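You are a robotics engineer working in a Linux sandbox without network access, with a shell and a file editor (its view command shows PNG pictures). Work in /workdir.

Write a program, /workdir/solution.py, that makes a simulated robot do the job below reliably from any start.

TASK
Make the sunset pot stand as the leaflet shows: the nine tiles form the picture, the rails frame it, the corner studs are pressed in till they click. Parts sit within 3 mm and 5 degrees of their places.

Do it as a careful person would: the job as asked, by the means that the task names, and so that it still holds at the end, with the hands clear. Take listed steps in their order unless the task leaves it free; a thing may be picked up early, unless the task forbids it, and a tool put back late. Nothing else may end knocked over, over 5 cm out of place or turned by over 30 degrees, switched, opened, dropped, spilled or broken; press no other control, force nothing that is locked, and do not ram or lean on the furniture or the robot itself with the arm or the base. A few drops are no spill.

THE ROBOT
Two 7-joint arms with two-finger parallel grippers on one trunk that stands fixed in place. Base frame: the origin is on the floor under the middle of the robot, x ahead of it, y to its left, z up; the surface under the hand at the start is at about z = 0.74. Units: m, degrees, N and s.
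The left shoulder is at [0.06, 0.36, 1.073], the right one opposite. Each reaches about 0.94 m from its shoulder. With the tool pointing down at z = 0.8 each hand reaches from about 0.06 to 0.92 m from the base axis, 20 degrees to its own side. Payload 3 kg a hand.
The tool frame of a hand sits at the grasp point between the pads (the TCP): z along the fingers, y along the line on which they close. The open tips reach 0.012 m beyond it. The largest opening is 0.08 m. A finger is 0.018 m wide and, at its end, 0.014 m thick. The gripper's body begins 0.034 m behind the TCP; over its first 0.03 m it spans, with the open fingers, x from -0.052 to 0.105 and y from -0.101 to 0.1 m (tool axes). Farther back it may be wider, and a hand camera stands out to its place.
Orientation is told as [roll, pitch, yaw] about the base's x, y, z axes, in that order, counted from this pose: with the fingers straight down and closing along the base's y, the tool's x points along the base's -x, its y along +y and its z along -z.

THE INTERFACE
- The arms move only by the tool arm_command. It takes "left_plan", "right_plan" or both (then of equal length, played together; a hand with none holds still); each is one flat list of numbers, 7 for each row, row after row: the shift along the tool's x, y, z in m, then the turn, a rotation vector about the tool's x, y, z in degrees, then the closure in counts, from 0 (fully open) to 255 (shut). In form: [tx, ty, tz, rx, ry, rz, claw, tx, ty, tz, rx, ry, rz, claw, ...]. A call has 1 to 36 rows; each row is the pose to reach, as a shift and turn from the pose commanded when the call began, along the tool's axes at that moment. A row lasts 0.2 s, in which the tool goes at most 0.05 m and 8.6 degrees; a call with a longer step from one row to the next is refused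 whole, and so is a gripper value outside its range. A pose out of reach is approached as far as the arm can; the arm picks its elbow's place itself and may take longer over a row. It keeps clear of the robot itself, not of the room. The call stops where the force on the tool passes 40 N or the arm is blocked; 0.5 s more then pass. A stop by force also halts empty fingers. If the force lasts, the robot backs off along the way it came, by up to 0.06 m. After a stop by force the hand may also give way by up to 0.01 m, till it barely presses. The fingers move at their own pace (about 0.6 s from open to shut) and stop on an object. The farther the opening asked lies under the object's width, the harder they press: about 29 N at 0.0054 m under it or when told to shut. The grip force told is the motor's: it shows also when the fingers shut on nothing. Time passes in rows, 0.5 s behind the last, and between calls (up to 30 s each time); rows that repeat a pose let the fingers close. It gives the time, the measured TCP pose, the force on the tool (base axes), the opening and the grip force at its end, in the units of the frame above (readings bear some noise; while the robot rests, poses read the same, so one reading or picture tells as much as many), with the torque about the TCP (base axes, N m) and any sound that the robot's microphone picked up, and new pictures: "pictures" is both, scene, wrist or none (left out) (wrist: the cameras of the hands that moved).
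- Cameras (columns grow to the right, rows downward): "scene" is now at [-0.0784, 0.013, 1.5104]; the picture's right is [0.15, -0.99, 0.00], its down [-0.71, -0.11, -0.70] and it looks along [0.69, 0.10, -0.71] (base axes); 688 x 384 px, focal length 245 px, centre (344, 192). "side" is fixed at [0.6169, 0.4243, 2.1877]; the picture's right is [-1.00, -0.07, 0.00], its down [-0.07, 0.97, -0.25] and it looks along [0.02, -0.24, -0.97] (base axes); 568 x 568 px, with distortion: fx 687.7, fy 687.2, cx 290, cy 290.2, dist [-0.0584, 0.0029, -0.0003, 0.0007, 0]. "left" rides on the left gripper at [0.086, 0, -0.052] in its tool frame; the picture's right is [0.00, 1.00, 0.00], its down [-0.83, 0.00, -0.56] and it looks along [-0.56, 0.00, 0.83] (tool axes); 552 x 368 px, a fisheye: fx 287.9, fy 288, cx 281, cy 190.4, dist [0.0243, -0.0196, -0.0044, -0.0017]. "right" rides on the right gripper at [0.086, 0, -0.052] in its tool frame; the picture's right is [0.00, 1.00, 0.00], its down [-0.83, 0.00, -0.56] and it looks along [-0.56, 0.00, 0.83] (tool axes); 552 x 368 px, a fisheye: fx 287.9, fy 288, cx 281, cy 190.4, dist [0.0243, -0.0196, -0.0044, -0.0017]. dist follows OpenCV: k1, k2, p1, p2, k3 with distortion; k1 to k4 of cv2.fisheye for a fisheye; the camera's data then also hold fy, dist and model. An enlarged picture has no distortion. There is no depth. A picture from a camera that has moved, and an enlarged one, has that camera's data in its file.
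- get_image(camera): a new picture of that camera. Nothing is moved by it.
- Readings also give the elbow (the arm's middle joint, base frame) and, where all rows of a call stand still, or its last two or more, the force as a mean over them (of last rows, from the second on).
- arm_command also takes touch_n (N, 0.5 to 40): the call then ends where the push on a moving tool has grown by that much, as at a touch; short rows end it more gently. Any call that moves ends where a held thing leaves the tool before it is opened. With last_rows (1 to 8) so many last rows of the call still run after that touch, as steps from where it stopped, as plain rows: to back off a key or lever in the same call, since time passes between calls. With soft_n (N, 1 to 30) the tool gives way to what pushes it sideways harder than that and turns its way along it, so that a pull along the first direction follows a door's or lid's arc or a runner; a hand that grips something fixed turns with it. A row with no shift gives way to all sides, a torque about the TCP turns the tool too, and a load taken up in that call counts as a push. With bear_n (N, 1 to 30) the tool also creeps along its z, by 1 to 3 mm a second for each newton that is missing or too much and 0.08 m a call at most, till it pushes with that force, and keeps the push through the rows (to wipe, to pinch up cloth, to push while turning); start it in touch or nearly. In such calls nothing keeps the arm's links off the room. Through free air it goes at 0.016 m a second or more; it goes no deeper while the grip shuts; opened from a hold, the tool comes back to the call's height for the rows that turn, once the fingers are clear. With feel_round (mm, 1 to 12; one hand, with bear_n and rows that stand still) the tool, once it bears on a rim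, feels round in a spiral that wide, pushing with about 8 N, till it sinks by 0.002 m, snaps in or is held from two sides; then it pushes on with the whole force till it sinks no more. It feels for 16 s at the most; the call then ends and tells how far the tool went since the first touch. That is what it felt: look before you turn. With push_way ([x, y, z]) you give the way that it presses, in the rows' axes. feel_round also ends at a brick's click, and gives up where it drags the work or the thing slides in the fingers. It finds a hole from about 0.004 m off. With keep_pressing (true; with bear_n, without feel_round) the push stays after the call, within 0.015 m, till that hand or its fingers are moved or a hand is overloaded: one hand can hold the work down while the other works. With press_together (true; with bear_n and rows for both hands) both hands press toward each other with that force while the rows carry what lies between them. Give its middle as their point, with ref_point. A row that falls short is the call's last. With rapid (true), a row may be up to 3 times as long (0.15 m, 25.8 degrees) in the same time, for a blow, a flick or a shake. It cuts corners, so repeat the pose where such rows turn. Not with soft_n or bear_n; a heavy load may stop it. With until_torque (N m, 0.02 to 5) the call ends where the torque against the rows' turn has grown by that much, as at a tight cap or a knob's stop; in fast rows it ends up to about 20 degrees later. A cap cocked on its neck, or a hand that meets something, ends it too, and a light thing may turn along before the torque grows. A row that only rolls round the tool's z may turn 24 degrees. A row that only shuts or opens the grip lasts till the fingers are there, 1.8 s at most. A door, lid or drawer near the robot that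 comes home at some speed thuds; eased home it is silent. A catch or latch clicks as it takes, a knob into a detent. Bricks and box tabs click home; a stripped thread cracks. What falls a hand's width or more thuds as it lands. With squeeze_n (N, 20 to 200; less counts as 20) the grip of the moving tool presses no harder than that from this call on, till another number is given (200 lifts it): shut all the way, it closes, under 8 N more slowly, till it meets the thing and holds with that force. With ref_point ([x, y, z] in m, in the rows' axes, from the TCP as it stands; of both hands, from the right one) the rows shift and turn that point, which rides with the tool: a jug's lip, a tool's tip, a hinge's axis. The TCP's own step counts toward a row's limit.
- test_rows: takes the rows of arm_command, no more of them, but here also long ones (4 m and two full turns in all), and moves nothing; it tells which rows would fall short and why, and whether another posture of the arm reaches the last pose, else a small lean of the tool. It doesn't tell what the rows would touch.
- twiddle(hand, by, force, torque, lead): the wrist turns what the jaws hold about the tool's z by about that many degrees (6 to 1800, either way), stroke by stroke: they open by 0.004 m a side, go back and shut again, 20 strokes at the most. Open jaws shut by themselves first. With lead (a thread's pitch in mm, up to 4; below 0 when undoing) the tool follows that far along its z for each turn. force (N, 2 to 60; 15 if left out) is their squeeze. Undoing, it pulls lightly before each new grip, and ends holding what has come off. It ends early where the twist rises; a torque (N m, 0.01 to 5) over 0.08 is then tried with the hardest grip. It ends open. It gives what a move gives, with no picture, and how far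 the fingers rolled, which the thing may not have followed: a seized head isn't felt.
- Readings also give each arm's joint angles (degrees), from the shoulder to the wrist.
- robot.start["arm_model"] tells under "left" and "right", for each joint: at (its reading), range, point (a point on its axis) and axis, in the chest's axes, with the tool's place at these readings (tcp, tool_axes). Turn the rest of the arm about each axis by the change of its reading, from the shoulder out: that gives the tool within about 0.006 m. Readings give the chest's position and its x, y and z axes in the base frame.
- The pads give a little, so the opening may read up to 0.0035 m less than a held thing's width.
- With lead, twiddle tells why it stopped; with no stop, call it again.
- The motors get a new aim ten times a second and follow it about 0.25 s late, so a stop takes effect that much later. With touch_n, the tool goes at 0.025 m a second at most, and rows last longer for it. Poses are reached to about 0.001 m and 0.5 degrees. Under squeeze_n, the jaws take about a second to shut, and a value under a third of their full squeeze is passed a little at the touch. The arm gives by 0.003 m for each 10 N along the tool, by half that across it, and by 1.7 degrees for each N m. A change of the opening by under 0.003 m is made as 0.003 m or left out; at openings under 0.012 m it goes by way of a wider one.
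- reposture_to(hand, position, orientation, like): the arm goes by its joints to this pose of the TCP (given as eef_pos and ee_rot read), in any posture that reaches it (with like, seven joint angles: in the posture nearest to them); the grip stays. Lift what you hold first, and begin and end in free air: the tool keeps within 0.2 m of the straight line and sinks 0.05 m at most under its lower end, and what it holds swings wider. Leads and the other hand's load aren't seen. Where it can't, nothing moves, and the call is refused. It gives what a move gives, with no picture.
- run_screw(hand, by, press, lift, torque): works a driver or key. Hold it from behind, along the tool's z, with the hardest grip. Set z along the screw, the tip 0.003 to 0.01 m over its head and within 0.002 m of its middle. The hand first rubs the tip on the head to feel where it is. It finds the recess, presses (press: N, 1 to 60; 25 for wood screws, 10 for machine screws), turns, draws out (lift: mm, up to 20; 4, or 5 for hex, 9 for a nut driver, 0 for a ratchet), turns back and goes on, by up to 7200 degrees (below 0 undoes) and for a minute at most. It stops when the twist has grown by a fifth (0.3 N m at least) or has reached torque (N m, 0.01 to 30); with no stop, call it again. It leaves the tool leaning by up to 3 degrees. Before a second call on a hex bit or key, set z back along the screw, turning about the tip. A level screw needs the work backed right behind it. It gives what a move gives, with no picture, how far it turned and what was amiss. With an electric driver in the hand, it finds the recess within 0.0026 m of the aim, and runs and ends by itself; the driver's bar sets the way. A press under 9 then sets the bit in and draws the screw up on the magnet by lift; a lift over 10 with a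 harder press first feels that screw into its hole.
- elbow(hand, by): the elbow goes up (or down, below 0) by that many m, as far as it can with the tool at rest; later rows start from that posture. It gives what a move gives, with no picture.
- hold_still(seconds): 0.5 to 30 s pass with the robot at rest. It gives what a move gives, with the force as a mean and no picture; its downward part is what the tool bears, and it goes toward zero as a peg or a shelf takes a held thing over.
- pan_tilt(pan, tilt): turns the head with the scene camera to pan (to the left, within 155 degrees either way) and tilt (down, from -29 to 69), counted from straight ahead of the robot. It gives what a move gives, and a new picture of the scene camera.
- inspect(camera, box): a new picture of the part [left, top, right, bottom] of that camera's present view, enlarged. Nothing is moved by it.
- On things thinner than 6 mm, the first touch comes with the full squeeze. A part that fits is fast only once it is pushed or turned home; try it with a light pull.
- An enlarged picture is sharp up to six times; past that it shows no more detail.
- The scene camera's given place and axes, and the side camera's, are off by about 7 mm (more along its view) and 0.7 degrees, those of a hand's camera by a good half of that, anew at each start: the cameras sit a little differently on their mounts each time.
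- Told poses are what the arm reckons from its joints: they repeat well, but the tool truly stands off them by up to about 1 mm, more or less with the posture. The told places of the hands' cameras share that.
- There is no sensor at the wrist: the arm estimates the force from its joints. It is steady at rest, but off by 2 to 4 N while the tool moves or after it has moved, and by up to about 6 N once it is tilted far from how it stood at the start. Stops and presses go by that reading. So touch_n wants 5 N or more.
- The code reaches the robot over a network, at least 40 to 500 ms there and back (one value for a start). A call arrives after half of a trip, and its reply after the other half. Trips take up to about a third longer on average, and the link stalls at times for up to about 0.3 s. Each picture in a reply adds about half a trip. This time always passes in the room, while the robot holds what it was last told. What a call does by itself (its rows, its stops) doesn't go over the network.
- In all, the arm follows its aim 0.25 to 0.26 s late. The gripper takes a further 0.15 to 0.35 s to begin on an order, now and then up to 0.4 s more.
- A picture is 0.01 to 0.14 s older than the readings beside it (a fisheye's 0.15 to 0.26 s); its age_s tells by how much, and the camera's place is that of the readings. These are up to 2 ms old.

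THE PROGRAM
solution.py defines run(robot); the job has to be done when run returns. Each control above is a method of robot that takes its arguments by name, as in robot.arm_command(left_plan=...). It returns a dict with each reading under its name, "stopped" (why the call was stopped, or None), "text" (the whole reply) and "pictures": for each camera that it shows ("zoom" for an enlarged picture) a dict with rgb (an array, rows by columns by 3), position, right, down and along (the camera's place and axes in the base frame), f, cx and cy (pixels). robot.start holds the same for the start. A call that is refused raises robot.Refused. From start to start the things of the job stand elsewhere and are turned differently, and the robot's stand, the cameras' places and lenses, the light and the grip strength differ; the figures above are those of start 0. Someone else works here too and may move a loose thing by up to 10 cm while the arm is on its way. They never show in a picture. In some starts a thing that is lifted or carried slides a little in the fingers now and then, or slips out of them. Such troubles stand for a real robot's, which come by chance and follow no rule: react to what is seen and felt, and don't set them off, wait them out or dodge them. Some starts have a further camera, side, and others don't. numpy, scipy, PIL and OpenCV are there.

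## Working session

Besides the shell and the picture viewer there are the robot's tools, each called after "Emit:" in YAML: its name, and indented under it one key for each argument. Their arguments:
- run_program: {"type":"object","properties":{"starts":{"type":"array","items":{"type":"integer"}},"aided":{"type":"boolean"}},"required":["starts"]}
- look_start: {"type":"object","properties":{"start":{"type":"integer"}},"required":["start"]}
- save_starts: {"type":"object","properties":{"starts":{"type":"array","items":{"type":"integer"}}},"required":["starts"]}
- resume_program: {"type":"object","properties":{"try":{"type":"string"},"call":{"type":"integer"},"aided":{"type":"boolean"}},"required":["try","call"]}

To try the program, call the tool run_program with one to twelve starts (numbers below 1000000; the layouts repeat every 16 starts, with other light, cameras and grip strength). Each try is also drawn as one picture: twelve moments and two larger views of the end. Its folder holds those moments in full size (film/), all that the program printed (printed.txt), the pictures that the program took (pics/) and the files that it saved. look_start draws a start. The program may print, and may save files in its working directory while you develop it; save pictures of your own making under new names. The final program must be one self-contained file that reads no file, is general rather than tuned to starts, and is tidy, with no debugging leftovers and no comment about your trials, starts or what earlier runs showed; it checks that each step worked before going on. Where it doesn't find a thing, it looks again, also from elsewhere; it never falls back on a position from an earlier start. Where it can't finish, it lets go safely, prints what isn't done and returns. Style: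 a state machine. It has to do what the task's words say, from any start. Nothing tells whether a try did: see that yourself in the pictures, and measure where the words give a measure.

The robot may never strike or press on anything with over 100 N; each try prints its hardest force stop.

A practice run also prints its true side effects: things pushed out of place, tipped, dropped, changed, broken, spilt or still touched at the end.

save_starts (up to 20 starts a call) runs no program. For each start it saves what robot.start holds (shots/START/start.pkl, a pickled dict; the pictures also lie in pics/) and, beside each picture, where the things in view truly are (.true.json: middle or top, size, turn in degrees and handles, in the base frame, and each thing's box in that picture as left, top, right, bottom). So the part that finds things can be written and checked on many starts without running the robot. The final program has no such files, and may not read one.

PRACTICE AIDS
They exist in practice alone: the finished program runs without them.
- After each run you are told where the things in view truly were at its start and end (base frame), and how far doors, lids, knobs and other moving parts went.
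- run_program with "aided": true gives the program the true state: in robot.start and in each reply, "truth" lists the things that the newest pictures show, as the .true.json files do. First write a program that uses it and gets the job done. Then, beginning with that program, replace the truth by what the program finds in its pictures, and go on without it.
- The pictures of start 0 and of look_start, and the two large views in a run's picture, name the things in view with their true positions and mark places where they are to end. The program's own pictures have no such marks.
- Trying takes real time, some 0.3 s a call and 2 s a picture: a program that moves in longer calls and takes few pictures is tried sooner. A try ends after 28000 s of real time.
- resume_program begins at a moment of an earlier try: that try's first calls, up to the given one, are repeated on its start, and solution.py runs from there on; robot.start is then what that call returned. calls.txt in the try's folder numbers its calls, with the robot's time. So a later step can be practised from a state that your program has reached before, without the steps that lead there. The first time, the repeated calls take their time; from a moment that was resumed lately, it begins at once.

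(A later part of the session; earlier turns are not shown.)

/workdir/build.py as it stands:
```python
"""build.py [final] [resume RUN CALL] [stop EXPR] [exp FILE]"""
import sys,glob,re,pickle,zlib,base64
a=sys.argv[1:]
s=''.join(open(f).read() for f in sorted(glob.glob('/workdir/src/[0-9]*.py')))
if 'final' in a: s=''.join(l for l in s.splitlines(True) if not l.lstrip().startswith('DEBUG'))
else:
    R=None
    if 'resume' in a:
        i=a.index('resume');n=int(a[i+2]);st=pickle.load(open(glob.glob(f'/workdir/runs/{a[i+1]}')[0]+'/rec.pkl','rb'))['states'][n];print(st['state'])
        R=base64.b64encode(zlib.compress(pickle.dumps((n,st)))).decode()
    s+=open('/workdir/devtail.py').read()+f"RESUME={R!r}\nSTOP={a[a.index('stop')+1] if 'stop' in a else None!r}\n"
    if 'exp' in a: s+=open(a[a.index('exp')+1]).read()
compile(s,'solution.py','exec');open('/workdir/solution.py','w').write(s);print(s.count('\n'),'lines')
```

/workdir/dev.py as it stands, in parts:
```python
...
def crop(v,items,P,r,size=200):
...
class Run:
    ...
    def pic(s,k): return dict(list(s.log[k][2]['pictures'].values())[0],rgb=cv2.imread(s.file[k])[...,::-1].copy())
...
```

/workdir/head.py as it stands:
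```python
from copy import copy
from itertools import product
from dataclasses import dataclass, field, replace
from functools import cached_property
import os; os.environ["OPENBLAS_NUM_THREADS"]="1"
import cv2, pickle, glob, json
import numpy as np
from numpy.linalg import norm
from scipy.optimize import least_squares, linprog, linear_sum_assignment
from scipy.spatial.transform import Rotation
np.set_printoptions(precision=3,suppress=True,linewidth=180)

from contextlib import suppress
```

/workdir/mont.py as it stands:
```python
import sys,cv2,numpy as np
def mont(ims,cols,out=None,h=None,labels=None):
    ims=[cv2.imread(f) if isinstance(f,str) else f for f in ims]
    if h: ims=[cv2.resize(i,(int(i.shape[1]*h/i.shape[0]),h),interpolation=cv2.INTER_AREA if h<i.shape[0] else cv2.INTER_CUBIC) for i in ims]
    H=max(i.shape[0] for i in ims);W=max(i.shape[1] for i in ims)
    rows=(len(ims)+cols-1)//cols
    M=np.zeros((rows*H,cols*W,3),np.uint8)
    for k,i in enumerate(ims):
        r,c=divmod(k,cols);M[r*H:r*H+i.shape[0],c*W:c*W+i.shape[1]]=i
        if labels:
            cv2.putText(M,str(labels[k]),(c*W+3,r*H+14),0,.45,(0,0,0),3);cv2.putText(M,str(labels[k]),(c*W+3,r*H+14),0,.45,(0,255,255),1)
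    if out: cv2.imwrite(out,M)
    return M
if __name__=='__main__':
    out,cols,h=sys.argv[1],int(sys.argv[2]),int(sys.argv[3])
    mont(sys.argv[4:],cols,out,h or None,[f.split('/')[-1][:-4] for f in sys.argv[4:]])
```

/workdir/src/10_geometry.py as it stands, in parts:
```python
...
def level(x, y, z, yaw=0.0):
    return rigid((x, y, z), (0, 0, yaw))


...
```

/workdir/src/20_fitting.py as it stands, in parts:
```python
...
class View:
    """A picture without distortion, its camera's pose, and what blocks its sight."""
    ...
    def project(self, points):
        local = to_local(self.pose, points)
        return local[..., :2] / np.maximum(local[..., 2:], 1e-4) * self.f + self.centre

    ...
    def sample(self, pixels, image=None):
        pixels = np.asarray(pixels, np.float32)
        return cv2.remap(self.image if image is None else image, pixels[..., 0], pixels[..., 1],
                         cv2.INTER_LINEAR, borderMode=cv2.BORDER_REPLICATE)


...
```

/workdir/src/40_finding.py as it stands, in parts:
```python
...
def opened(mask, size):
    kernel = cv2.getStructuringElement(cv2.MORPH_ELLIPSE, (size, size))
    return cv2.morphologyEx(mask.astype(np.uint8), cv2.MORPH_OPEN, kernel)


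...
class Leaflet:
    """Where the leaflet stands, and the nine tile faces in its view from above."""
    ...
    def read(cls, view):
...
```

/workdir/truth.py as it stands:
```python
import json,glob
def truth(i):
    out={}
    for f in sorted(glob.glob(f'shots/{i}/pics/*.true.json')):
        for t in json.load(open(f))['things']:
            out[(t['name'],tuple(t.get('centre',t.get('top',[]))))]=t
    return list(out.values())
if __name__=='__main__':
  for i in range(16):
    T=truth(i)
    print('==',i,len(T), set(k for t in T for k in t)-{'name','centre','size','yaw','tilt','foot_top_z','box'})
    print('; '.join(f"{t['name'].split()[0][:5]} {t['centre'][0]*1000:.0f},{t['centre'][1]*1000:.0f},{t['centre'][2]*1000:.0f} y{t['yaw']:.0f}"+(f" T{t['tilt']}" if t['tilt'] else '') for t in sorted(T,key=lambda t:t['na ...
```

View /workdir/v/m.png

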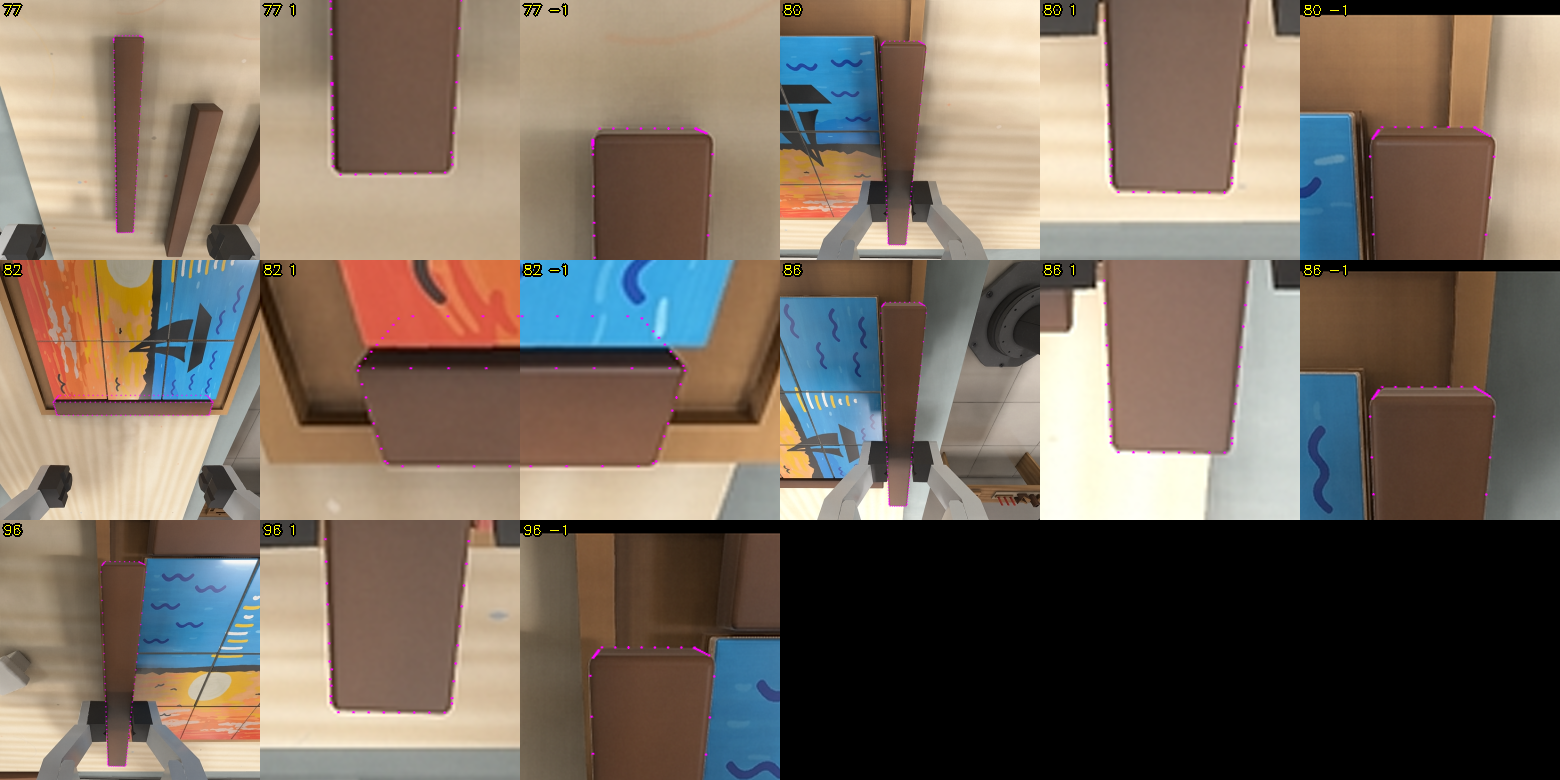

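```bash
cd /workdir && python3 build.py stop "sum('recover' in l for l in open('out.txt'))>9"
```

```text
2219 lines
```

Emit:
run_program:
  starts: [34,51,38,40,42,44,45,46,47,36]

```text
start 34: the program ran to its end; ended at 775 s after 458 calls; force stops 0; side effects: none; picture: runs/016_start34/film.png
truly, at the start (base frame, m): gull tile middle [0.689, 0.366, 0.752], turned 161.0 degrees; cloud tile middle [0.581, 0.23, 0.755], turned -84.0 degrees; flock tile middle [0.576, 0.135, 0.754], turned -30.0 degrees; shore tile middle [0.684, 0.211, 0.755], turned -16.0 degrees; sail tile middle [0.912, 0.276, 0.754], turned -115.0 degrees; sun tile middle [0.614, 0.301, 0.755], turned 172.0 degrees; bow tile middle [0.8, 0.227, 0.755], turned 160.0 degrees; stern tile middle [0.656, 0.115, 0.755], turned -90.0 degrees; wave tile middle [0.791, 0.438, 0.745], turned 171.0 degrees; frame rail middle [0.846, -0.438, 0.758], turned 157.0 degrees; frame rail middle [0.73, -0.226, 0.758], turned 147.0 degrees; frame rail middle [0.795, -0.314, 0.758], turned 0.0 degrees; frame rail middle [0.795, -0.366, 0.758], turned 0.0 degrees; corner stud middle [0.603, -0.294, 0.763], turned 149.0 degrees; corner stud middle [0.616, -0.142, 0.763], turned 36.0 degrees; corner stud middle [0.589, 0.015, 0.763], turned 104.0 degrees
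truly, at the end (base frame, m): gull tile middle [0.843, 0.002, 0.769], turned -90.0 degrees; cloud tile middle [0.843, -0.051, 0.769], turned -90.0 degrees; flock tile middle [0.843, -0.104, 0.769], turned -91.0 degrees; shore tile middle [0.791, 0.002, 0.769], turned -90.0 degrees; sail tile middle [0.791, -0.051, 0.769], turned -90.0 degrees; sun tile middle [0.79, -0.104, 0.769], turned -91.0 degrees; bow tile middle [0.738, 0.002, 0.769], turned -90.0 degrees; stern tile middle [0.738, -0.05, 0.769], turned -90.0 degrees; wave tile middle [0.738, -0.103, 0.769], turned -91.0 degrees; frame rail middle [0.79, -0.139, 0.768], turned 180.0 degrees; frame rail middle [0.878, -0.051, 0.768], turned 90.0 degrees; frame rail middle [0.703, -0.051, 0.768], turned 90.0 degrees; frame rail middle [0.79, 0.037, 0.768], turned 0.0 degrees; corner stud middle [0.703, 0.037, 0.773], turned 180.0 degrees; corner stud middle [0.879, -0.139, 0.773], turned 0.0 degrees; corner stud middle [0.879, 0.037, 0.773], turned 88.0 degrees
The pot stand is built; its parts are seen within 1.4 mm of their places.

start 51: the program ran to its end; ended at 545 s after 293 calls; force stops 0; side effects: none; picture: runs/016_start51/film.png
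truly, at the start (base frame, m): gull tile middle [0.929, 0.398, 0.752], turned -144.0 degrees; cloud tile middle [0.592, 0.329, 0.755], turned 171.0 degrees; flock tile middle [0.698, 0.479, 0.745], turned 83.0 degrees; shore tile middle [0.62, 0.413, 0.755], turned -67.0 degrees; sail tile middle [0.783, 0.488, 0.745], turned -72.0 degrees; sun tile middle [0.692, 0.329, 0.755], turned 102.0 degrees; bow tile middle [0.633, 0.139, 0.755], turned 75.0 degrees; stern tile middle [0.617, 0.241, 0.755], turned -36.0 degrees; wave tile middle [0.873, 0.211, 0.755], turned 81.0 degrees; frame rail middle [0.795, -0.11, 0.758], turned 0.0 degrees; frame rail middle [0.795, -0.162, 0.758], turned 0.0 degrees; frame rail middle [0.756, -0.226, 0.758], turned -180.0 degrees; frame rail middle [0.795, -0.266, 0.758], turned 0.0 degrees; corner stud middle [0.704, -0.338, 0.763], turned -69.0 degrees; corner stud middle [0.62, -0.133, 0.763], turned 1.0 degrees; corner stud middle [0.608, -0.066, 0.763], turned -50.0 degrees
truly, at the end (base frame, m): gull tile middle [0.929, 0.398, 0.752], turned -144.0 degrees; cloud tile middle [0.592, 0.329, 0.755], turned 171.0 degrees; flock tile middle [0.698, 0.479, 0.745], turned 83.0 degrees; shore tile middle [0.62, 0.413, 0.755], turned -67.0 degrees; sail tile middle [0.783, 0.488, 0.745], turned -72.0 degrees; sun tile middle [0.692, 0.329, 0.755], turned 102.0 degrees; bow tile middle [0.633, 0.139, 0.755], turned 75.0 degrees; stern tile middle [0.617, 0.241, 0.755], turned -36.0 degrees; wave tile middle [0.873, 0.211, 0.755], turned 81.0 degrees; frame rail middle [0.795, -0.11, 0.758], turned 0.0 degrees; frame rail middle [0.795, -0.162, 0.758], turned 0.0 degrees; frame rail middle [0.756, -0.226, 0.758], turned -180.0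 degrees; frame rail middle [0.795, -0.266, 0.758], turned 0.0 degrees; corner stud middle [0.704, -0.338, 0.763], turned -69.0 degrees; corner stud middle [0.62, -0.133, 0.763], turned 1.0 degrees; corner stud middle [0.608, -0.066, 0.763], turned -50.0 degrees
In the step read_leaflet: the leaflet or the board is not to be seen.
In the step read_leaflet: the leaflet or the board is not to be seen.
In the step read_leaflet: the leaflet or the board is not to be seen.
In the step read_leaflet: the leaflet or the board is not to be seen.
In the step read_leaflet: the leaflet or the board is not to be seen.
In the step read_leaflet: the leaflet or the board is not to be seen.
In the step read_leaflet: the leaflet or the board is not to be seen.
In the step read_leaflet: the leaflet or the board is not to be seen.
In the step read_leaflet: the leaflet or the board is not to be seen.
In the step read_leaflet: the leaflet or the board is not to be seen.

start 38: the program ran to its end; ended at 873 s after 536 calls; force stops 0; side effects: none; picture: runs/016_start38/film.png
truly, at the start (base frame, m): gull tile middle [0.794, 0.396, 0.755], turned 56.0 degrees; cloud tile middle [0.85, 0.192, 0.755], turned 91.0 degrees; flock tile middle [0.636, 0.059, 0.755], turned -70.0 degrees; shore tile middle [0.618, 0.379, 0.755], turned -100.0 degrees; sail tile middle [0.886, 0.398, 0.755], turned -88.0 degrees; sun tile middle [0.636, -0.065, 0.755], turned 149.0 degrees; bow tile middle [0.701, 0.332, 0.755], turned 55.0 degrees; stern tile middle [0.611, 0.199, 0.755], turned 49.0 degrees; wave tile middle [0.632, 0.473, 0.75], turned -178.0 degrees; frame rail middle [0.827, -0.11, 0.758], turned -28.0 degrees; frame rail middle [0.634, -0.156, 0.758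], turned 172.0 degrees; frame rail middle [0.795, -0.214, 0.758], turned 0.0 degrees; frame rail middle [0.795, -0.266, 0.758], turned 0.0 degrees; corner stud middle [0.562, 0.075, 0.753], turned -166.0 degrees; corner stud middle [0.672, -0.234, 0.763], turned -94.0 degrees; corner stud middle [0.662, -0.38, 0.753], turned 99.0 degrees
truly, at the end (base frame, m): gull tile middle [0.842, 0.104, 0.769], turned -90.0 degrees; cloud tile middle [0.843, 0.05, 0.769], turned -90.0 degrees; flock tile middle [0.842, -0.002, 0.769], turned -91.0 degrees; shore tile middle [0.79, 0.103, 0.769], turned -89.0 degrees; sail tile middle [0.79, 0.051, 0.769], turned -90.0 degrees; sun tile middle [0.789, -0.002, 0.769], turned -91.0 degrees; bow tile middle [0.737, 0.103, 0.769], turned -90.0 degrees; stern tile middle [0.737, 0.051, 0.769], turned -90.0 degrees; wave tile middle [0.737, -0.001, 0.769], turned -90.0 degrees; frame rail middle [0.789, 0.139, 0.768], turned 0.0 degrees; frame rail middle [0.878, 0.05, 0.768], turned -90.0 degrees; frame rail middle [0.79, -0.037, 0.768], turned 0.0 degrees; frame rail middle [0.702, 0.05, 0.768], turned 90.0 degrees; corner stud middle [0.878, 0.139, 0.773], turned -180.0 degrees; corner stud middle [0.878, -0.037, 0.773], turned -90.0 degrees; corner stud middle [0.702, -0.037, 0.773], turned 90.0 degrees
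The pot stand is built; its parts are seen within 1.6 mm of their places.

start 40: the program ran to its end; ended at 849 s after 500 calls; force stops 0; side effects: none; picture: runs/016_start40/film.png
truly, at the start (base frame, m): gull tile middle [0.626, 0.467, 0.752], turned -147.0 degrees; cloud tile middle [0.933, 0.423, 0.751], turned -98.0 degrees; flock tile middle [0.612, 0.276, 0.755], turned -175.0 degrees; shore tile middle [0.755, 0.338, 0.755], turned -152.0 degrees; sail tile middle [0.837, 0.448, 0.755], turned -72.0 degrees; sun tile middle [0.631, 0.138, 0.755], turned 14.0 degrees; bow tile middle [0.826, 0.238, 0.755], turned 90.0 degrees; stern tile middle [0.927, 0.339, 0.752], turned -18.0 degrees; wave tile middle [0.573, 0.355, 0.753], turned 99.0 degrees; frame rail middle [0.795, -0.11, 0.758], turned 0.0 degrees; frame rail middle [0.606, -0.172, 0.758], turned 80.0 degrees; frame rail middle [0.795, -0.214, 0.758], turned 0.0 degrees; frame rail middle [0.795, -0.266, 0.758], turned 0.0 degrees; corner stud middle [0.604, -0.345, 0.763], turned 163.0 degrees; corner stud middle [0.664, -0.326, 0.763], turned -60.0 degrees; corner stud middle [0.858, -0.333, 0.763], turned -40.0 degrees
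truly, at the end (base frame, m): gull tile middle [0.842, 0.102, 0.769], turned -90.0 degrees; cloud tile middle [0.843, 0.05, 0.769], turned -90.0 degrees; flock tile middle [0.841, -0.003, 0.769], turned -91.0 degrees; shore tile middle [0.79, 0.103, 0.769], turned -90.0 degrees; sail tile middle [0.79, 0.05, 0.769], turned -90.0 degrees; sun tile middle [0.789, -0.003, 0.769], turned -91.0 degrees; bow tile middle [0.737, 0.103, 0.769], turned -90.0 degrees; stern tile middle [0.738, 0.051, 0.769], turned -90.0 degrees; wave tile middle [0.736, -0.002, 0.769], turned -91.0 degrees; frame rail middle [0.878, 0.049, 0.768], turned 90.0 degrees; frame rail middle [0.702, 0.051, 0.768], turned 90.0 degrees; frame rail middle [0.789, -0.038, 0.768], turned -1.0 degrees; frame rail middle [0.79, 0.138, 0.768], turned 0.0 degrees; corner stud middle [0.703, 0.139, 0.773], turned -179.0 degrees; corner stud middle [0.702, -0.037, 0.773], turned -1.0 degrees; corner stud middle [0.878, -0.038, 0.773], turned 0.0 degrees
In the step fit_in: the tile left the fingers.
The pot stand is built; its parts are seen within 0.9 mm of their places.

start 42: the program ran to its end; ended at 826 s after 475 calls; force stops 0; side effects: none; picture: runs/016_start42/film.png
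truly, at the start (base frame, m): gull tile middle [0.835, 0.257, 0.755], turned 72.0 degrees; cloud tile middle [0.607, 0.245, 0.755], turned -32.0 degrees; flock tile middle [0.885, 0.175, 0.755], turned 159.0 degrees; shore tile middle [0.57, 0.058, 0.753], turned 82.0 degrees; sail tile middle [0.869, 0.403, 0.754], turned 55.0 degrees; sun tile middle [0.713, 0.23, 0.755], turned -116.0 degrees; bow tile middle [0.661, 0.34, 0.755], turned 89.0 degrees; stern tile middle [0.588, 0.158, 0.755], turned 161.0 degrees; wave tile middle [0.734, 0.413, 0.752], turned 75.0 degrees; frame rail middle [0.795, -0.16, 0.758], turned 0.0 degrees; frame rail middle [0.789, -0.393, 0.758], turned 0.0 degrees; frame rail middle [0.824, -0.268, 0.758], turned -177.0 degrees; frame rail middle [0.795, -0.316, 0.758], turned 0.0 degrees; corner stud middle [0.623, -0.215, 0.763], turned -172.0 degrees; corner stud middle [0.661, -0.377, 0.763], turned 48.0 degrees; corner stud middle [0.563, -0.156, 0.753], turned -86.0 degrees
truly, at the end (base frame, m): gull tile middle [0.842, 0.053, 0.769], turned -90.0 degrees; cloud tile middle [0.842, 0.0, 0.769], turned -90.0 degrees; flock tile middle [0.842, -0.054, 0.769], turned -91.0 degrees; shore tile middle [0.789, 0.053, 0.769], turned -90.0 degrees; sail tile middle [0.79, 0.0, 0.769], turned -90.0 degrees; sun tile middle [0.788, -0.053, 0.769], turned -91.0 degrees; bow tile middle [0.736, 0.053, 0.769], turned -90.0 degrees; stern tile middle [0.737, -0.001, 0.769], turned -90.0 degrees; wave tile middle [0.736, -0.053, 0.769], turned -90.0 degrees; frame rail middle [0.877, -0.001, 0.768], turned 90.0 degrees; frame rail middle [0.702, 0.0, 0.768], turned 90.0 degrees; frame rail middle [0.788, -0.088, 0.768], turned 179.0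 degrees; frame rail middle [0.789, 0.087, 0.768], turned 0.0 degrees; corner stud middle [0.701, -0.088, 0.773], turned 179.0 degrees; corner stud middle [0.702, 0.088, 0.773], turned 89.0 degrees; corner stud middle [0.878, 0.087, 0.773], turned -90.0 degrees
The pot stand is built; its parts are seen within 1.3 mm of their places.

start 44: the program ran to its end; ended at 815 s after 469 calls; force stops 0; side effects: none; picture: runs/016_start44/film.png
truly, at the start (base frame, m): gull tile middle [0.919, 0.404, 0.753], turned -45.0 degrees; cloud tile middle [0.777, 0.252, 0.755], turned 5.0 degrees; flock tile middle [0.877, 0.279, 0.755], turned 86.0 degrees; shore tile middle [0.679, 0.215, 0.755], turned 165.0 degrees; sail tile middle [0.639, 0.404, 0.755], turned -166.0 degrees; sun tile middle [0.583, 0.27, 0.755], turned -89.0 degrees; bow tile middle [0.751, 0.382, 0.755], turned 98.0 degrees; stern tile middle [0.62, 0.123, 0.755], turned 133.0 degrees; wave tile middle [0.718, 0.46, 0.752], turned 85.0 degrees; frame rail middle [0.795, -0.11, 0.758], turned 0.0 degrees; frame rail middle [0.795, -0.162, 0.758], turned 0.0 degrees; frame rail middle [0.795, -0.214, 0.758], turned 0.0 degrees; frame rail middle [0.795, -0.266, 0.758], turned 0.0 degrees; corner stud middle [0.845, -0.323, 0.763], turned -130.0 degrees; corner stud middle [0.594, -0.293, 0.763], turned -31.0 degrees; corner stud middle [0.689, -0.324, 0.763], turned -72.0 degrees
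truly, at the end (base frame, m): gull tile middle [0.842, 0.102, 0.769], turned -90.0 degrees; cloud tile middle [0.843, 0.049, 0.769], turned -90.0 degrees; flock tile middle [0.842, -0.005, 0.769], turned -91.0 degrees; shore tile middle [0.79, 0.101, 0.769], turned -90.0 degrees; sail tile middle [0.791, 0.049, 0.769], turned -90.0 degrees; sun tile middle [0.789, -0.004, 0.769], turned -91.0 degrees; bow tile middle [0.737, 0.102, 0.769], turned -90.0 degrees; stern tile middle [0.737, 0.049, 0.769], turned -91.0 degrees; wave tile middle [0.736, -0.003, 0.769], turned -91.0 degrees; frame rail middle [0.878, 0.048, 0.768], turned 90.0 degrees; frame rail middle [0.789, -0.039, 0.768], turned 0.0 degrees; frame rail middle [0.702, 0.049, 0.768], turned 90.0 degrees; frame rail middle [0.79, 0.136, 0.768], turned 0.0 degrees; corner stud middle [0.703, 0.137, 0.773], turned -90.0 degrees; corner stud middle [0.702, -0.039, 0.773], turned 0.0 degrees; corner stud middle [0.878, -0.04, 0.773], turned -91.0 degrees
The pot stand is built; its parts are seen within 1.3 mm of their places.

start 45: the program ran to its end; ended at 887 s after 514 calls; force stops 0; side effects: none; picture: runs/016_start45/film.png
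truly, at the start (base frame, m): gull tile middle [0.761, 0.517, 0.751], turned 99.0 degrees; cloud tile middle [0.658, 0.337, 0.755], turned 172.0 degrees; flock tile middle [0.833, 0.276, 0.755], turned -109.0 degrees; shore tile middle [0.747, 0.433, 0.755], turned 153.0 degrees; sail tile middle [0.862, 0.476, 0.755], turned 134.0 degrees; sun tile middle [0.748, 0.31, 0.755], turned 65.0 degrees; bow tile middle [0.859, 0.385, 0.755], turned 100.0 degrees; stern tile middle [0.651, 0.255, 0.755], turned 32.0 degrees; wave tile middle [0.623, 0.517, 0.752], turned 21.0 degrees; frame rail middle [0.686, -0.156, 0.758], turned -89.0 degrees; frame rail middle [0.612, 0.063, 0.758], turned 118.0 degrees; frame rail middle [0.795, -0.164, 0.758], turned 0.0 degrees; frame rail middle [0.795, -0.216, 0.758], turned 0.0 degrees; corner stud middle [0.787, -0.283, 0.763], turned 1.0 degrees; corner stud middle [0.615, -0.258, 0.763], turned 8.0 degrees; corner stud middle [0.562, -0.199, 0.753], turned 80.0 degrees
truly, at the end (base frame, m): gull tile middle [0.841, 0.154, 0.769], turned -89.0 degrees; cloud tile middle [0.842, 0.101, 0.769], turned -90.0 degrees; flock tile middle [0.841, 0.047, 0.769], turned -91.0 degrees; shore tile middle [0.788, 0.153, 0.769], turned -90.0 degrees; sail tile middle [0.789, 0.101, 0.769], turned -90.0 degrees; sun tile middle [0.789, 0.047, 0.769], turned -91.0 degrees; bow tile middle [0.736, 0.153, 0.769], turned -90.0 degrees; stern tile middle [0.737, 0.1, 0.769], turned -90.0 degrees; wave tile middle [0.736, 0.048, 0.769], turned -91.0 degrees; frame rail middle [0.877, 0.1, 0.768], turned -90.0 degrees; frame rail middle [0.788, 0.188, 0.768], turned -180.0 degrees; frame rail middle [0.789, 0.013, 0.768], turned 0.0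 degrees; frame rail middle [0.701, 0.1, 0.768], turned 90.0 degrees; corner stud middle [0.702, 0.012, 0.773], turned -1.0 degrees; corner stud middle [0.878, 0.012, 0.773], turned 0.0 degrees; corner stud middle [0.878, 0.188, 0.773], turned 90.0 degrees
In the step pick: the tile left the fingers.
In the step pick: the tile left the fingers.
The pot stand is built; its parts are seen within 1.3 mm of their places.

start 46: the program ran to its end; ended at 885 s after 535 calls; force stops 0; side effects: none; picture: runs/016_start46/film.png
truly, at the start (base frame, m): gull tile middle [0.644, 0.246, 0.755], turned -156.0 degrees; cloud tile middle [0.648, 0.469, 0.752], turned -35.0 degrees; flock tile middle [0.604, 0.098, 0.755], turned -159.0 degrees; shore tile middle [0.569, 0.255, 0.752], turned -92.0 degrees; sail tile middle [0.856, 0.404, 0.755], turned -101.0 degrees; sun tile middle [0.736, 0.417, 0.755], turned 107.0 degrees; bow tile middle [0.646, 0.381, 0.755], turned -35.0 degrees; stern tile middle [0.861, 0.228, 0.755], turned -155.0 degrees; wave tile middle [0.853, 0.325, 0.755], turned 17.0 degrees; frame rail middle [0.772, -0.175, 0.758], turned 178.0 degrees; frame rail middle [0.782, -0.344, 0.758], turned -25.0 degrees; frame rail middle [0.795, -0.214, 0.758], turned 0.0 degrees; frame rail middle [0.816, -0.273, 0.758], turned -3.0 degrees; corner stud middle [0.606, -0.282, 0.763], turned -106.0 degrees; corner stud middle [0.82, -0.115, 0.763], turned 145.0 degrees; corner stud middle [0.708, -0.125, 0.763], turned 75.0 degrees
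truly, at the end (base frame, m): gull tile middle [0.843, 0.101, 0.769], turned -90.0 degrees; cloud tile middle [0.844, 0.048, 0.769], turned -90.0 degrees; flock tile middle [0.843, -0.005, 0.769], turned -90.0 degrees; shore tile middle [0.791, 0.102, 0.769], turned -90.0 degrees; sail tile middle [0.791, 0.049, 0.769], turned -90.0 degrees; sun tile middle [0.791, -0.005, 0.769], turned -90.0 degrees; bow tile middle [0.738, 0.102, 0.769], turned -90.0 degrees; stern tile middle [0.738, 0.049, 0.769], turned -90.0 degrees; wave tile middle [0.738, -0.004, 0.769], turned -90.0 degrees; frame rail middle [0.791, 0.137, 0.768], turned -180.0 degrees; frame rail middle [0.879, 0.048, 0.768], turned -90.0 degrees; frame rail middle [0.703, 0.049, 0.768], turned 90.0 degrees; frame rail middle [0.79, -0.039, 0.768], turned 0.0 degrees; corner stud middle [0.703, 0.137, 0.773], turned -90.0 degrees; corner stud middle [0.879, -0.039, 0.773], turned 180.0 degrees; corner stud middle [0.703, -0.039, 0.773], turned 90.0 degrees
The tile has slid toward the fingertips, and is put back.
In the step fit_in: the rail left the fingers.
The pot stand is built; its parts are seen within 0.8 mm of their places.

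start 47: the program ran to its end; ended at 937 s after 539 calls; force stops 0; side effects: none; picture: runs/016_start47/film.png
truly, at the start (base frame, m): gull tile middle [0.625, 0.577, 0.751], turned -31.0 degrees; cloud tile middle [0.889, 0.529, 0.755], turned -42.0 degrees; flock tile middle [0.759, 0.591, 0.745], turned 132.0 degrees; shore tile middle [0.676, 0.438, 0.755], turned 103.0 degrees; sail tile middle [0.932, 0.428, 0.751], turned 40.0 degrees; sun tile middle [0.783, 0.32, 0.755], turned 101.0 degrees; bow tile middle [0.831, 0.438, 0.755], turned 104.0 degrees; stern tile middle [0.587, 0.3, 0.755], turned -169.0 degrees; wave tile middle [0.577, 0.394, 0.754], turned -40.0 degrees; frame rail middle [0.795, -0.01, 0.758], turned 0.0 degrees; frame rail middle [0.702, -0.063, 0.758], turned -5.0 degrees; frame rail middle [0.795, -0.114, 0.758], turned 0.0 degrees; frame rail middle [0.795, -0.166, 0.758], turned 0.0 degrees; corner stud middle [0.597, 0.014, 0.763], turned 92.0 degrees; corner stud middle [0.815, -0.213, 0.763], turned 2.0 degrees; corner stud middle [0.752, -0.246, 0.763], turned -123.0 degrees
truly, at the end (base frame, m): gull tile middle [0.842, 0.203, 0.769], turned -89.0 degrees; cloud tile middle [0.842, 0.149, 0.769], turned -90.0 degrees; flock tile middle [0.841, 0.096, 0.769], turned -91.0 degrees; shore tile middle [0.789, 0.203, 0.769], turned -90.0 degrees; sail tile middle [0.789, 0.15, 0.769], turned -90.0 degrees; sun tile middle [0.789, 0.097, 0.769], turned -91.0 degrees; bow tile middle [0.736, 0.202, 0.769], turned -90.0 degrees; stern tile middle [0.737, 0.15, 0.769], turned -90.0 degrees; wave tile middle [0.737, 0.098, 0.769], turned -91.0 degrees; frame rail middle [0.877, 0.15, 0.768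], turned 90.0 degrees; frame rail middle [0.789, 0.238, 0.768], turned 0.0 degrees; frame rail middle [0.788, 0.062, 0.768], turned 0.0 degrees; frame rail middle [0.702, 0.15, 0.768], turned 90.0 degrees; corner stud middle [0.702, 0.238, 0.773], turned 89.0 degrees; corner stud middle [0.878, 0.062, 0.773], turned -1.0 degrees; corner stud middle [0.702, 0.062, 0.773], turned -90.0 degrees
In the step pick: the rail left the fingers.
The pot stand is built; its parts are seen within 1.0 mm of their places.

start 36: the program ran to its end; ended at 811 s after 499 calls; force stops 0; side effects: none; picture: runs/016_start36/film.png
truly, at the start (base frame, m): gull tile middle [0.911, 0.467, 0.755], turned 55.0 degrees; cloud tile middle [0.802, 0.454, 0.755], turned 91.0 degrees; flock tile middle [0.878, 0.382, 0.755], turned -66.0 degrees; shore tile middle [0.668, 0.411, 0.755], turned -121.0 degrees; sail tile middle [0.655, 0.528, 0.751], turned -30.0 degrees; sun tile middle [0.748, 0.317, 0.755], turned 75.0 degrees; bow tile middle [0.675, 0.277, 0.755], turned 87.0 degrees; stern tile middle [0.609, 0.093, 0.755], turned 76.0 degrees; wave tile middle [0.592, 0.324, 0.755], turned -130.0 degrees; frame rail middle [0.57, -0.074, 0.748], turned 91.0 degrees; frame rail middle [0.795, -0.112, 0.758], turned 0.0 degrees; frame rail middle [0.795, -0.164, 0.758], turned 0.0 degrees; frame rail middle [0.805, -0.221, 0.758], turned -171.0 degrees; corner stud middle [0.819, -0.313, 0.753], turned -113.0 degrees; corner stud middle [0.591, -0.193, 0.763], turned 148.0 degrees; corner stud middle [0.657, -0.106, 0.763], turned -77.0 degrees
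truly, at the end (base frame, m): gull tile middle [0.841, 0.152, 0.769], turned -89.0 degrees; cloud tile middle [0.842, 0.1, 0.769], turned -90.0 degrees; flock tile middle [0.842, 0.046, 0.769], turned -90.0 degrees; shore tile middle [0.788, 0.152, 0.769], turned -90.0 degrees; sail tile middle [0.79, 0.1, 0.769], turned -90.0 degrees; sun tile middle [0.788, 0.047, 0.769], turned -90.0 degrees; bow tile middle [0.736, 0.152, 0.769], turned -90.0 degrees; stern tile middle [0.736, 0.1, 0.769], turned -91.0 degrees; wave tile middle [0.736, 0.047, 0.769], turned -91.0 degrees; frame rail middle [0.789, 0.188, 0.768], turned 0.0 degrees; frame rail middle [0.877, 0.099, 0.768], turned 90.0 degrees; frame rail middle [0.789, 0.012, 0.768], turned -1.0 degrees; frame rail middle [0.701, 0.1, 0.768], turned -90.0 degrees; corner stud middle [0.702, 0.188, 0.773], turned -90.0 degrees; corner stud middle [0.878, 0.187, 0.773], turned 180.0 degrees; corner stud middle [0.877, 0.011, 0.773], turned -90.0 degrees
The pot stand is built; its parts are seen within 1.5 mm of their places.
```

```bash
cd /workdir; grep -m3 -E "board|head" runs/016_start51/out.txt; cat > /tmp/t.py <<'E'
import sys;sys.path.insert(0,'/workdir')
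from dev import *
R=Run('016_start51')
idx=[i for i in range(60) if R.log[i][0]=='inspect' and R.log[i][1]['camera']=='scene'];print(idx)
v=View(R.pic(idx[5]))
darkest, lightest = v.image.min(2), v.image.max(2)
paper = np.percentile(darkest, 93);print(paper)
m=opened((darkest > 0.86 * paper) & (darkest > 0.86 * lightest), 3)
mont([v.rgb[...,::-1],cv2.cvtColor(m*255,cv2.COLOR_GRAY2BGR),R.pic(idx[3])['rgb'][...,::-1]],2,'v/m.png')
print(Leaflet.read(v))
E
python3 /tmp/t.py
```

```text
    head 0.0115 0.5427
    board [727.79  38.05 749.81] [744.15  50.35 749.81] -0.008 0.8806
>>> In the step read_leaflet: the leaflet or the board is not to be seen.
[6, 27, 28, 29, 30, 31, 33, 56, 57, 58, 59]
220.52196
None
```

View /workdir/v/m.png

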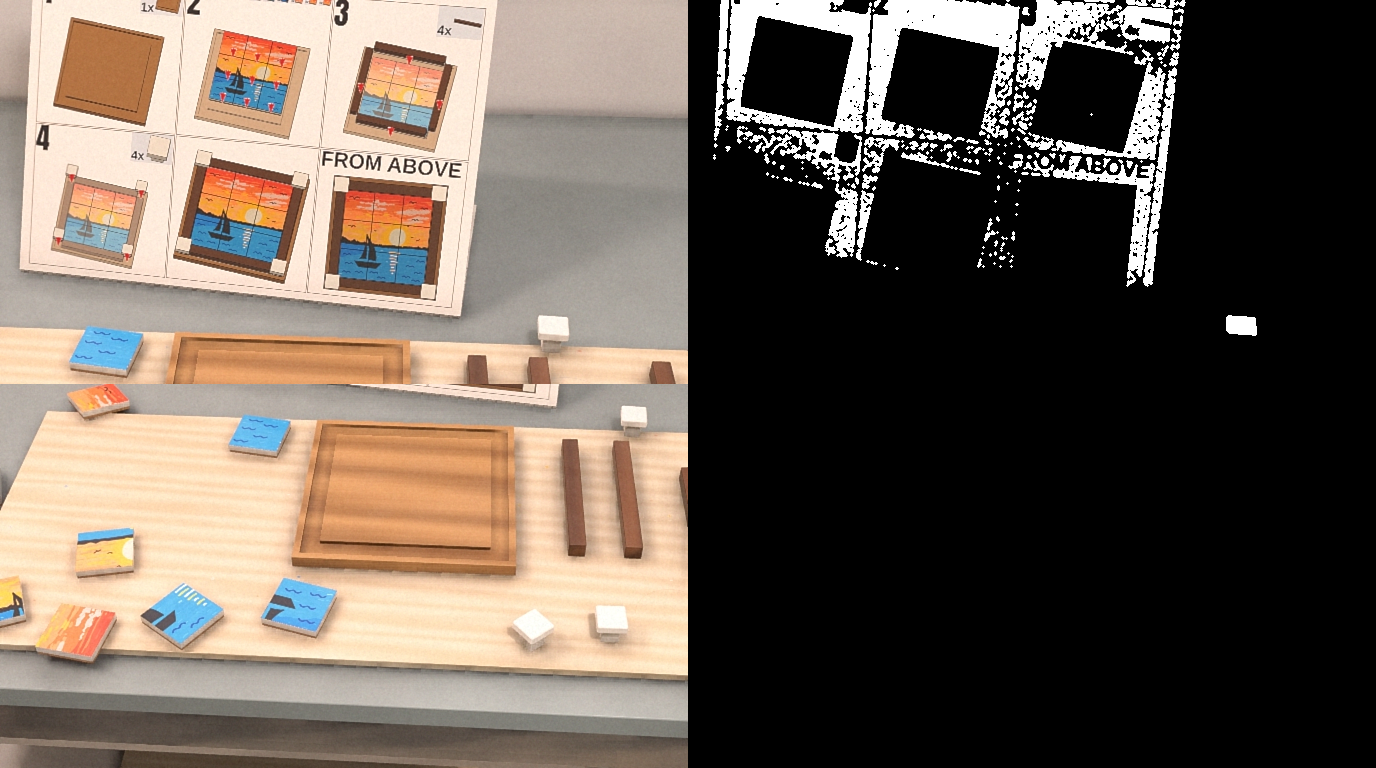

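Emit:
save_starts:
  starts: [100,101,102,103,104,105,106,107,108,109,110,111,112,113,114,115,116,117,118,51]

```text
shots/100: start.pkl, pics/000_scene.true.json, pics/000_right.true.json, pics/000_left.true.json, pics/000_side.true.json
shots/101: start.pkl, pics/000_scene.true.json, pics/000_right.true.json, pics/000_left.true.json, pics/000_side.true.json
shots/102: start.pkl, pics/000_scene.true.json, pics/000_right.true.json, pics/000_left.true.json, pics/000_side.true.json
shots/103: start.pkl, pics/000_scene.true.json, pics/000_right.true.json, pics/000_left.true.json, pics/000_side.true.json
shots/104: start.pkl, pics/000_scene.true.json, pics/000_right.true.json, pics/000_left.true.json, pics/000_side.true.json
shots/105: start.pkl, pics/000_scene.true.json, pics/000_right.true.json, pics/000_left.true.json, pics/000_side.true.json
shots/106: start.pkl, pics/000_scene.true.json, pics/000_right.true.json, pics/000_left.true.json, pics/000_side.true.json
shots/107: start.pkl, pics/000_scene.true.json, pics/000_right.true.json, pics/000_left.true.json, pics/000_side.true.json
shots/108: start.pkl, pics/000_scene.true.json, pics/000_right.true.json, pics/000_left.true.json, pics/000_side.true.json
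shots/109: start.pkl, pics/000_scene.true.json, pics/000_right.true.json, pics/000_left.true.json, pics/000_side.true.json
shots/110: start.pkl, pics/000_scene.true.json, pics/000_right.true.json, pics/000_left.true.json, pics/000_side.true.json
shots/111: start.pkl, pics/000_scene.true.json, pics/000_right.true.json, pics/000_left.true.json, pics/000_side.true.json
shots/112: start.pkl, pics/000_scene.true.json, pics/000_right.true.json, pics/000_left.true.json, pics/000_side.true.json
shots/113: start.pkl, pics/000_scene.true.json, pics/000_right.true.json, pics/000_left.true.json, pics/000_side.true.json
shots/114: start.pkl, pics/000_scene.true.json, pics/000_right.true.json, pics/000_left.true.json, pics/000_side.true.json
shots/115: start.pkl, pics/000_scene.true.json, pics/000_right.true.json, pics/000_left.true.json, pics/000_side.true.json
shots/116: start.pkl, pics/000_scene.true.json, pics/000_right.true.json, pics/000_left.true.json, pics/000_side.true.json
shots/117: start.pkl, pics/000_scene.true.json, pics/000_right.true.json, pics/000_left.true.json, pics/000_side.true.json
shots/118: start.pkl, pics/000_scene.true.json, pics/000_right.true.json, pics/000_left.true.json, pics/000_side.true.json
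shots/51: start.pkl, pics/000_scene.true.json, pics/000_right.true.json, pics/000_left.true.json, pics/000_side.true.json
```

```bash
cd /workdir && cat truth.py; ls shots/100 shots/100/pics
```

```text
import json,glob
def truth(i):
    out={}
    for f in sorted(glob.glob(f'shots/{i}/pics/*.true.json')):
        for t in json.load(open(f))['things']:
            out[(t['name'],tuple(t.get('centre',t.get('top',[]))))]=t
    return list(out.values())
if __name__=='__main__':
  for i in range(16):
    T=truth(i)
    print('==',i,len(T), set(k for t in T for k in t)-{'name','centre','size','yaw','tilt','foot_top_z','box'})
    print('; '.join(f"{t['name'].split()[0][:5]} {t['centre'][0]*1000:.0f},{t['centre'][1]*1000:.0f},{t['centre'][2]*1000:.0f} y{t['yaw']:.0f}"+(f" T{t['tilt']}" if t['tilt'] else '') for t in sorted(T,key=lambda t:t['name'][::-1])))
shots/100:
pics
start.pkl

shots/100/pics:
000_left.json
000_left.png
000_left.true.json
000_right.json
000_right.png
000_right.true.json
000_scene.json
000_scene.png
000_scene.true.json
000_side.json
000_side.png
000_side.true.json
```

Emit:
save_starts:
  starts: [120,121,122,123,124,125,126,127,128,129,130,131,132,133,134,135,136,137,138,139]

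```text
shots/120: start.pkl, pics/000_scene.true.json, pics/000_right.true.json, pics/000_left.true.json, pics/000_side.true.json
shots/121: start.pkl, pics/000_scene.true.json, pics/000_right.true.json, pics/000_left.true.json, pics/000_side.true.json
shots/122: start.pkl, pics/000_scene.true.json, pics/000_right.true.json, pics/000_left.true.json, pics/000_side.true.json
shots/123: start.pkl, pics/000_scene.true.json, pics/000_right.true.json, pics/000_left.true.json, pics/000_side.true.json
shots/124: start.pkl, pics/000_scene.true.json, pics/000_right.true.json, pics/000_left.true.json, pics/000_side.true.json
shots/125: start.pkl, pics/000_scene.true.json, pics/000_right.true.json, pics/000_left.true.json, pics/000_side.true.json
shots/126: start.pkl, pics/000_scene.true.json, pics/000_right.true.json, pics/000_left.true.json, pics/000_side.true.json
shots/127: start.pkl, pics/000_scene.true.json, pics/000_right.true.json, pics/000_left.true.json, pics/000_side.true.json
shots/128: start.pkl, pics/000_scene.true.json, pics/000_right.true.json, pics/000_left.true.json, pics/000_side.true.json
shots/129: start.pkl, pics/000_scene.true.json, pics/000_right.true.json, pics/000_left.true.json, pics/000_side.true.json
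shots/130: start.pkl, pics/000_scene.true.json, pics/000_right.true.json, pics/000_left.true.json, pics/000_side.true.json
shots/131: start.pkl, pics/000_scene.true.json, pics/000_right.true.json, pics/000_left.true.json, pics/000_side.true.json
shots/132: start.pkl, pics/000_scene.true.json, pics/000_right.true.json, pics/000_left.true.json, pics/000_side.true.json
shots/133: start.pkl, pics/000_scene.true.json, pics/000_right.true.json, pics/000_left.true.json, pics/000_side.true.json
shots/134: start.pkl, pics/000_scene.true.json, pics/000_right.true.json, pics/000_left.true.json, pics/000_side.true.json
shots/135: start.pkl, pics/000_scene.true.json, pics/000_right.true.json, pics/000_left.true.json, pics/000_side.true.json
shots/136: start.pkl, pics/000_scene.true.json, pics/000_right.true.json, pics/000_left.true.json, pics/000_side.true.json
shots/137: start.pkl, pics/000_scene.true.json, pics/000_right.true.json, pics/000_left.true.json, pics/000_side.true.json
shots/138: start.pkl, pics/000_scene.true.json, pics/000_right.true.json, pics/000_left.true.json, pics/000_side.true.json
shots/139: start.pkl, pics/000_scene.true.json, pics/000_right.true.json, pics/000_left.true.json, pics/000_side.true.json
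```

Emit:
save_starts:
  starts: [140,141,142,143,144,145,146,147,148,149,150,151,152,153,154,155,156,157,158,159]

```text
shots/140: start.pkl, pics/000_scene.true.json, pics/000_right.true.json, pics/000_left.true.json, pics/000_side.true.json
shots/141: start.pkl, pics/000_scene.true.json, pics/000_right.true.json, pics/000_left.true.json, pics/000_side.true.json
shots/142: start.pkl, pics/000_scene.true.json, pics/000_right.true.json, pics/000_left.true.json, pics/000_side.true.json
shots/143: start.pkl, pics/000_scene.true.json, pics/000_right.true.json, pics/000_left.true.json, pics/000_side.true.json
shots/144: start.pkl, pics/000_scene.true.json, pics/000_right.true.json, pics/000_left.true.json, pics/000_side.true.json
shots/145: start.pkl, pics/000_scene.true.json, pics/000_right.true.json, pics/000_left.true.json, pics/000_side.true.json
shots/146: start.pkl, pics/000_scene.true.json, pics/000_right.true.json, pics/000_left.true.json, pics/000_side.true.json
shots/147: start.pkl, pics/000_scene.true.json, pics/000_right.true.json, pics/000_left.true.json, pics/000_side.true.json
shots/148: start.pkl, pics/000_scene.true.json, pics/000_right.true.json, pics/000_left.true.json, pics/000_side.true.json
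shots/149: start.pkl, pics/000_scene.true.json, pics/000_right.true.json, pics/000_left.true.json, pics/000_side.true.json
shots/150: start.pkl, pics/000_scene.true.json, pics/000_right.true.json, pics/000_left.true.json, pics/000_side.true.json
shots/151: start.pkl, pics/000_scene.true.json, pics/000_right.true.json, pics/000_left.true.json, pics/000_side.true.json
shots/152: start.pkl, pics/000_scene.true.json, pics/000_right.true.json, pics/000_left.true.json, pics/000_side.true.json
shots/153: start.pkl, pics/000_scene.true.json, pics/000_right.true.json, pics/000_left.true.json, pics/000_side.true.json
shots/154: start.pkl, pics/000_scene.true.json, pics/000_right.true.json, pics/000_left.true.json, pics/000_side.true.json
shots/155: start.pkl, pics/000_scene.true.json, pics/000_right.true.json, pics/000_left.true.json, pics/000_side.true.json
shots/156: start.pkl, pics/000_scene.true.json, pics/000_right.true.json, pics/000_left.true.json, pics/000_side.true.json
shots/157: start.pkl, pics/000_scene.true.json, pics/000_right.true.json, pics/000_left.true.json, pics/000_side.true.json
shots/158: start.pkl, pics/000_scene.true.json, pics/000_right.true.json, pics/000_left.true.json, pics/000_side.true.json
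shots/159: start.pkl, pics/000_scene.true.json, pics/000_right.true.json, pics/000_left.true.json, pics/000_side.true.json
```

```bash
cd /workdir && cat > cast.py <<'E'
from dev import *
import os
rows=[]
for i in sorted(map(int,os.listdir('shots'))):
    s=pickle.load(open(f'shots/{i}/start.pkl','rb'));v=View(s['pictures']['scene'])
    try: B=pickle.load(open(f'v/bench{i%16}.pkl','rb'))[5]
    except Exception: B=level(.79,0,.764)
    if i%16==10:B=level(.79,0,.764)
    def med(P):
        c=v.sample(v.project(np.array(P))[None])[0];c=c[(c[:,2]<c[:,0]*.95)|(len(P)<0)] if (c[:,2]<c[:,0]*.95).mean()>.15 else c
        return np.median(c,0)
    g=lambda xs,ys,z:[(x,B[1,3]+y,z) for x in xs for y in ys]
    board=med(g(np.linspace(.6,.89,20),np.r_[np.linspace(-.38,-.13,15),np.linspace(.13,.38,15)],.75));base=med(g(np.linspace(.72,.86,12),np.linspace(-.07,.07,12),.764))
    rows.append((i,*board,*base,v))
A=np.array([r[:7] for r in rows],float)
st=np.c_[A[:,0],A[:,2],np.log(A[:,1]/A[:,2]),np.log(A[:,3]/A[:,2]),A[:,5]/A[:,4],A[:,6]/A[:,4]]
for k,n in enumerate(['G','logR/G','logB/G','base G/R','base B/R'],1):
    o=np.argsort(st[:,k]);print(n,'lo',[(int(st[j,0]),round(float(st[j,k]),3)) for j in o[:4]],'med',np.median(st[:,k]).round(3),'hi',[(int(st[j,0]),round(float(st[j,k]),3)) for j in o[-5:]], '51:',st[st[:,0]==51,k])
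ims=[cv2.resize(crop(r[7],[],np.array((.85,.05,.8)),.3,130),(130,130)) for r in rows]
mont(ims,12,'v/m.png',labels=[str(r[0]) for r in rows])
E
python3 cast.py
```

```text
G lo [(126, 129.539), (26, 133.091), (31, 134.492), (3, 134.725)] med 154.854 hi [(145, 176.184), (107, 176.899), (101, 181.412), (130, 181.627), (143, 189.864)] 51: [147.78]
logR/G lo [(130, -0.274), (138, -0.003), (144, 0.049), (142, 0.06)] med 0.113 hi [(29, 0.151), (18, 0.162), (111, 0.178), (51, 0.193), (150, 0.259)] 51: [0.193]
logB/G lo [(150, -0.319), (111, -0.235), (26, -0.224), (108, -0.222)] med -0.176 hi [(152, -0.134), (138, -0.13), (113, -0.128), (105, -0.127), (130, 0.068)] 51: [-0.204]
base G/R lo [(150, 0.645), (51, 0.674), (111, 0.684), (18, 0.7)] med 0.745 hi [(3, 0.787), (144, 0.802), (151, 0.81), (138, 0.835), (130, 1.085)] 51: [0.674]
base B/R lo [(150, 0.388), (111, 0.436), (51, 0.446), (18, 0.468)] med 0.507 hi [(127, 0.561), (3, 0.563), (113, 0.566), (138, 0.599), (130, 0.918)] 51: [0.446]
```

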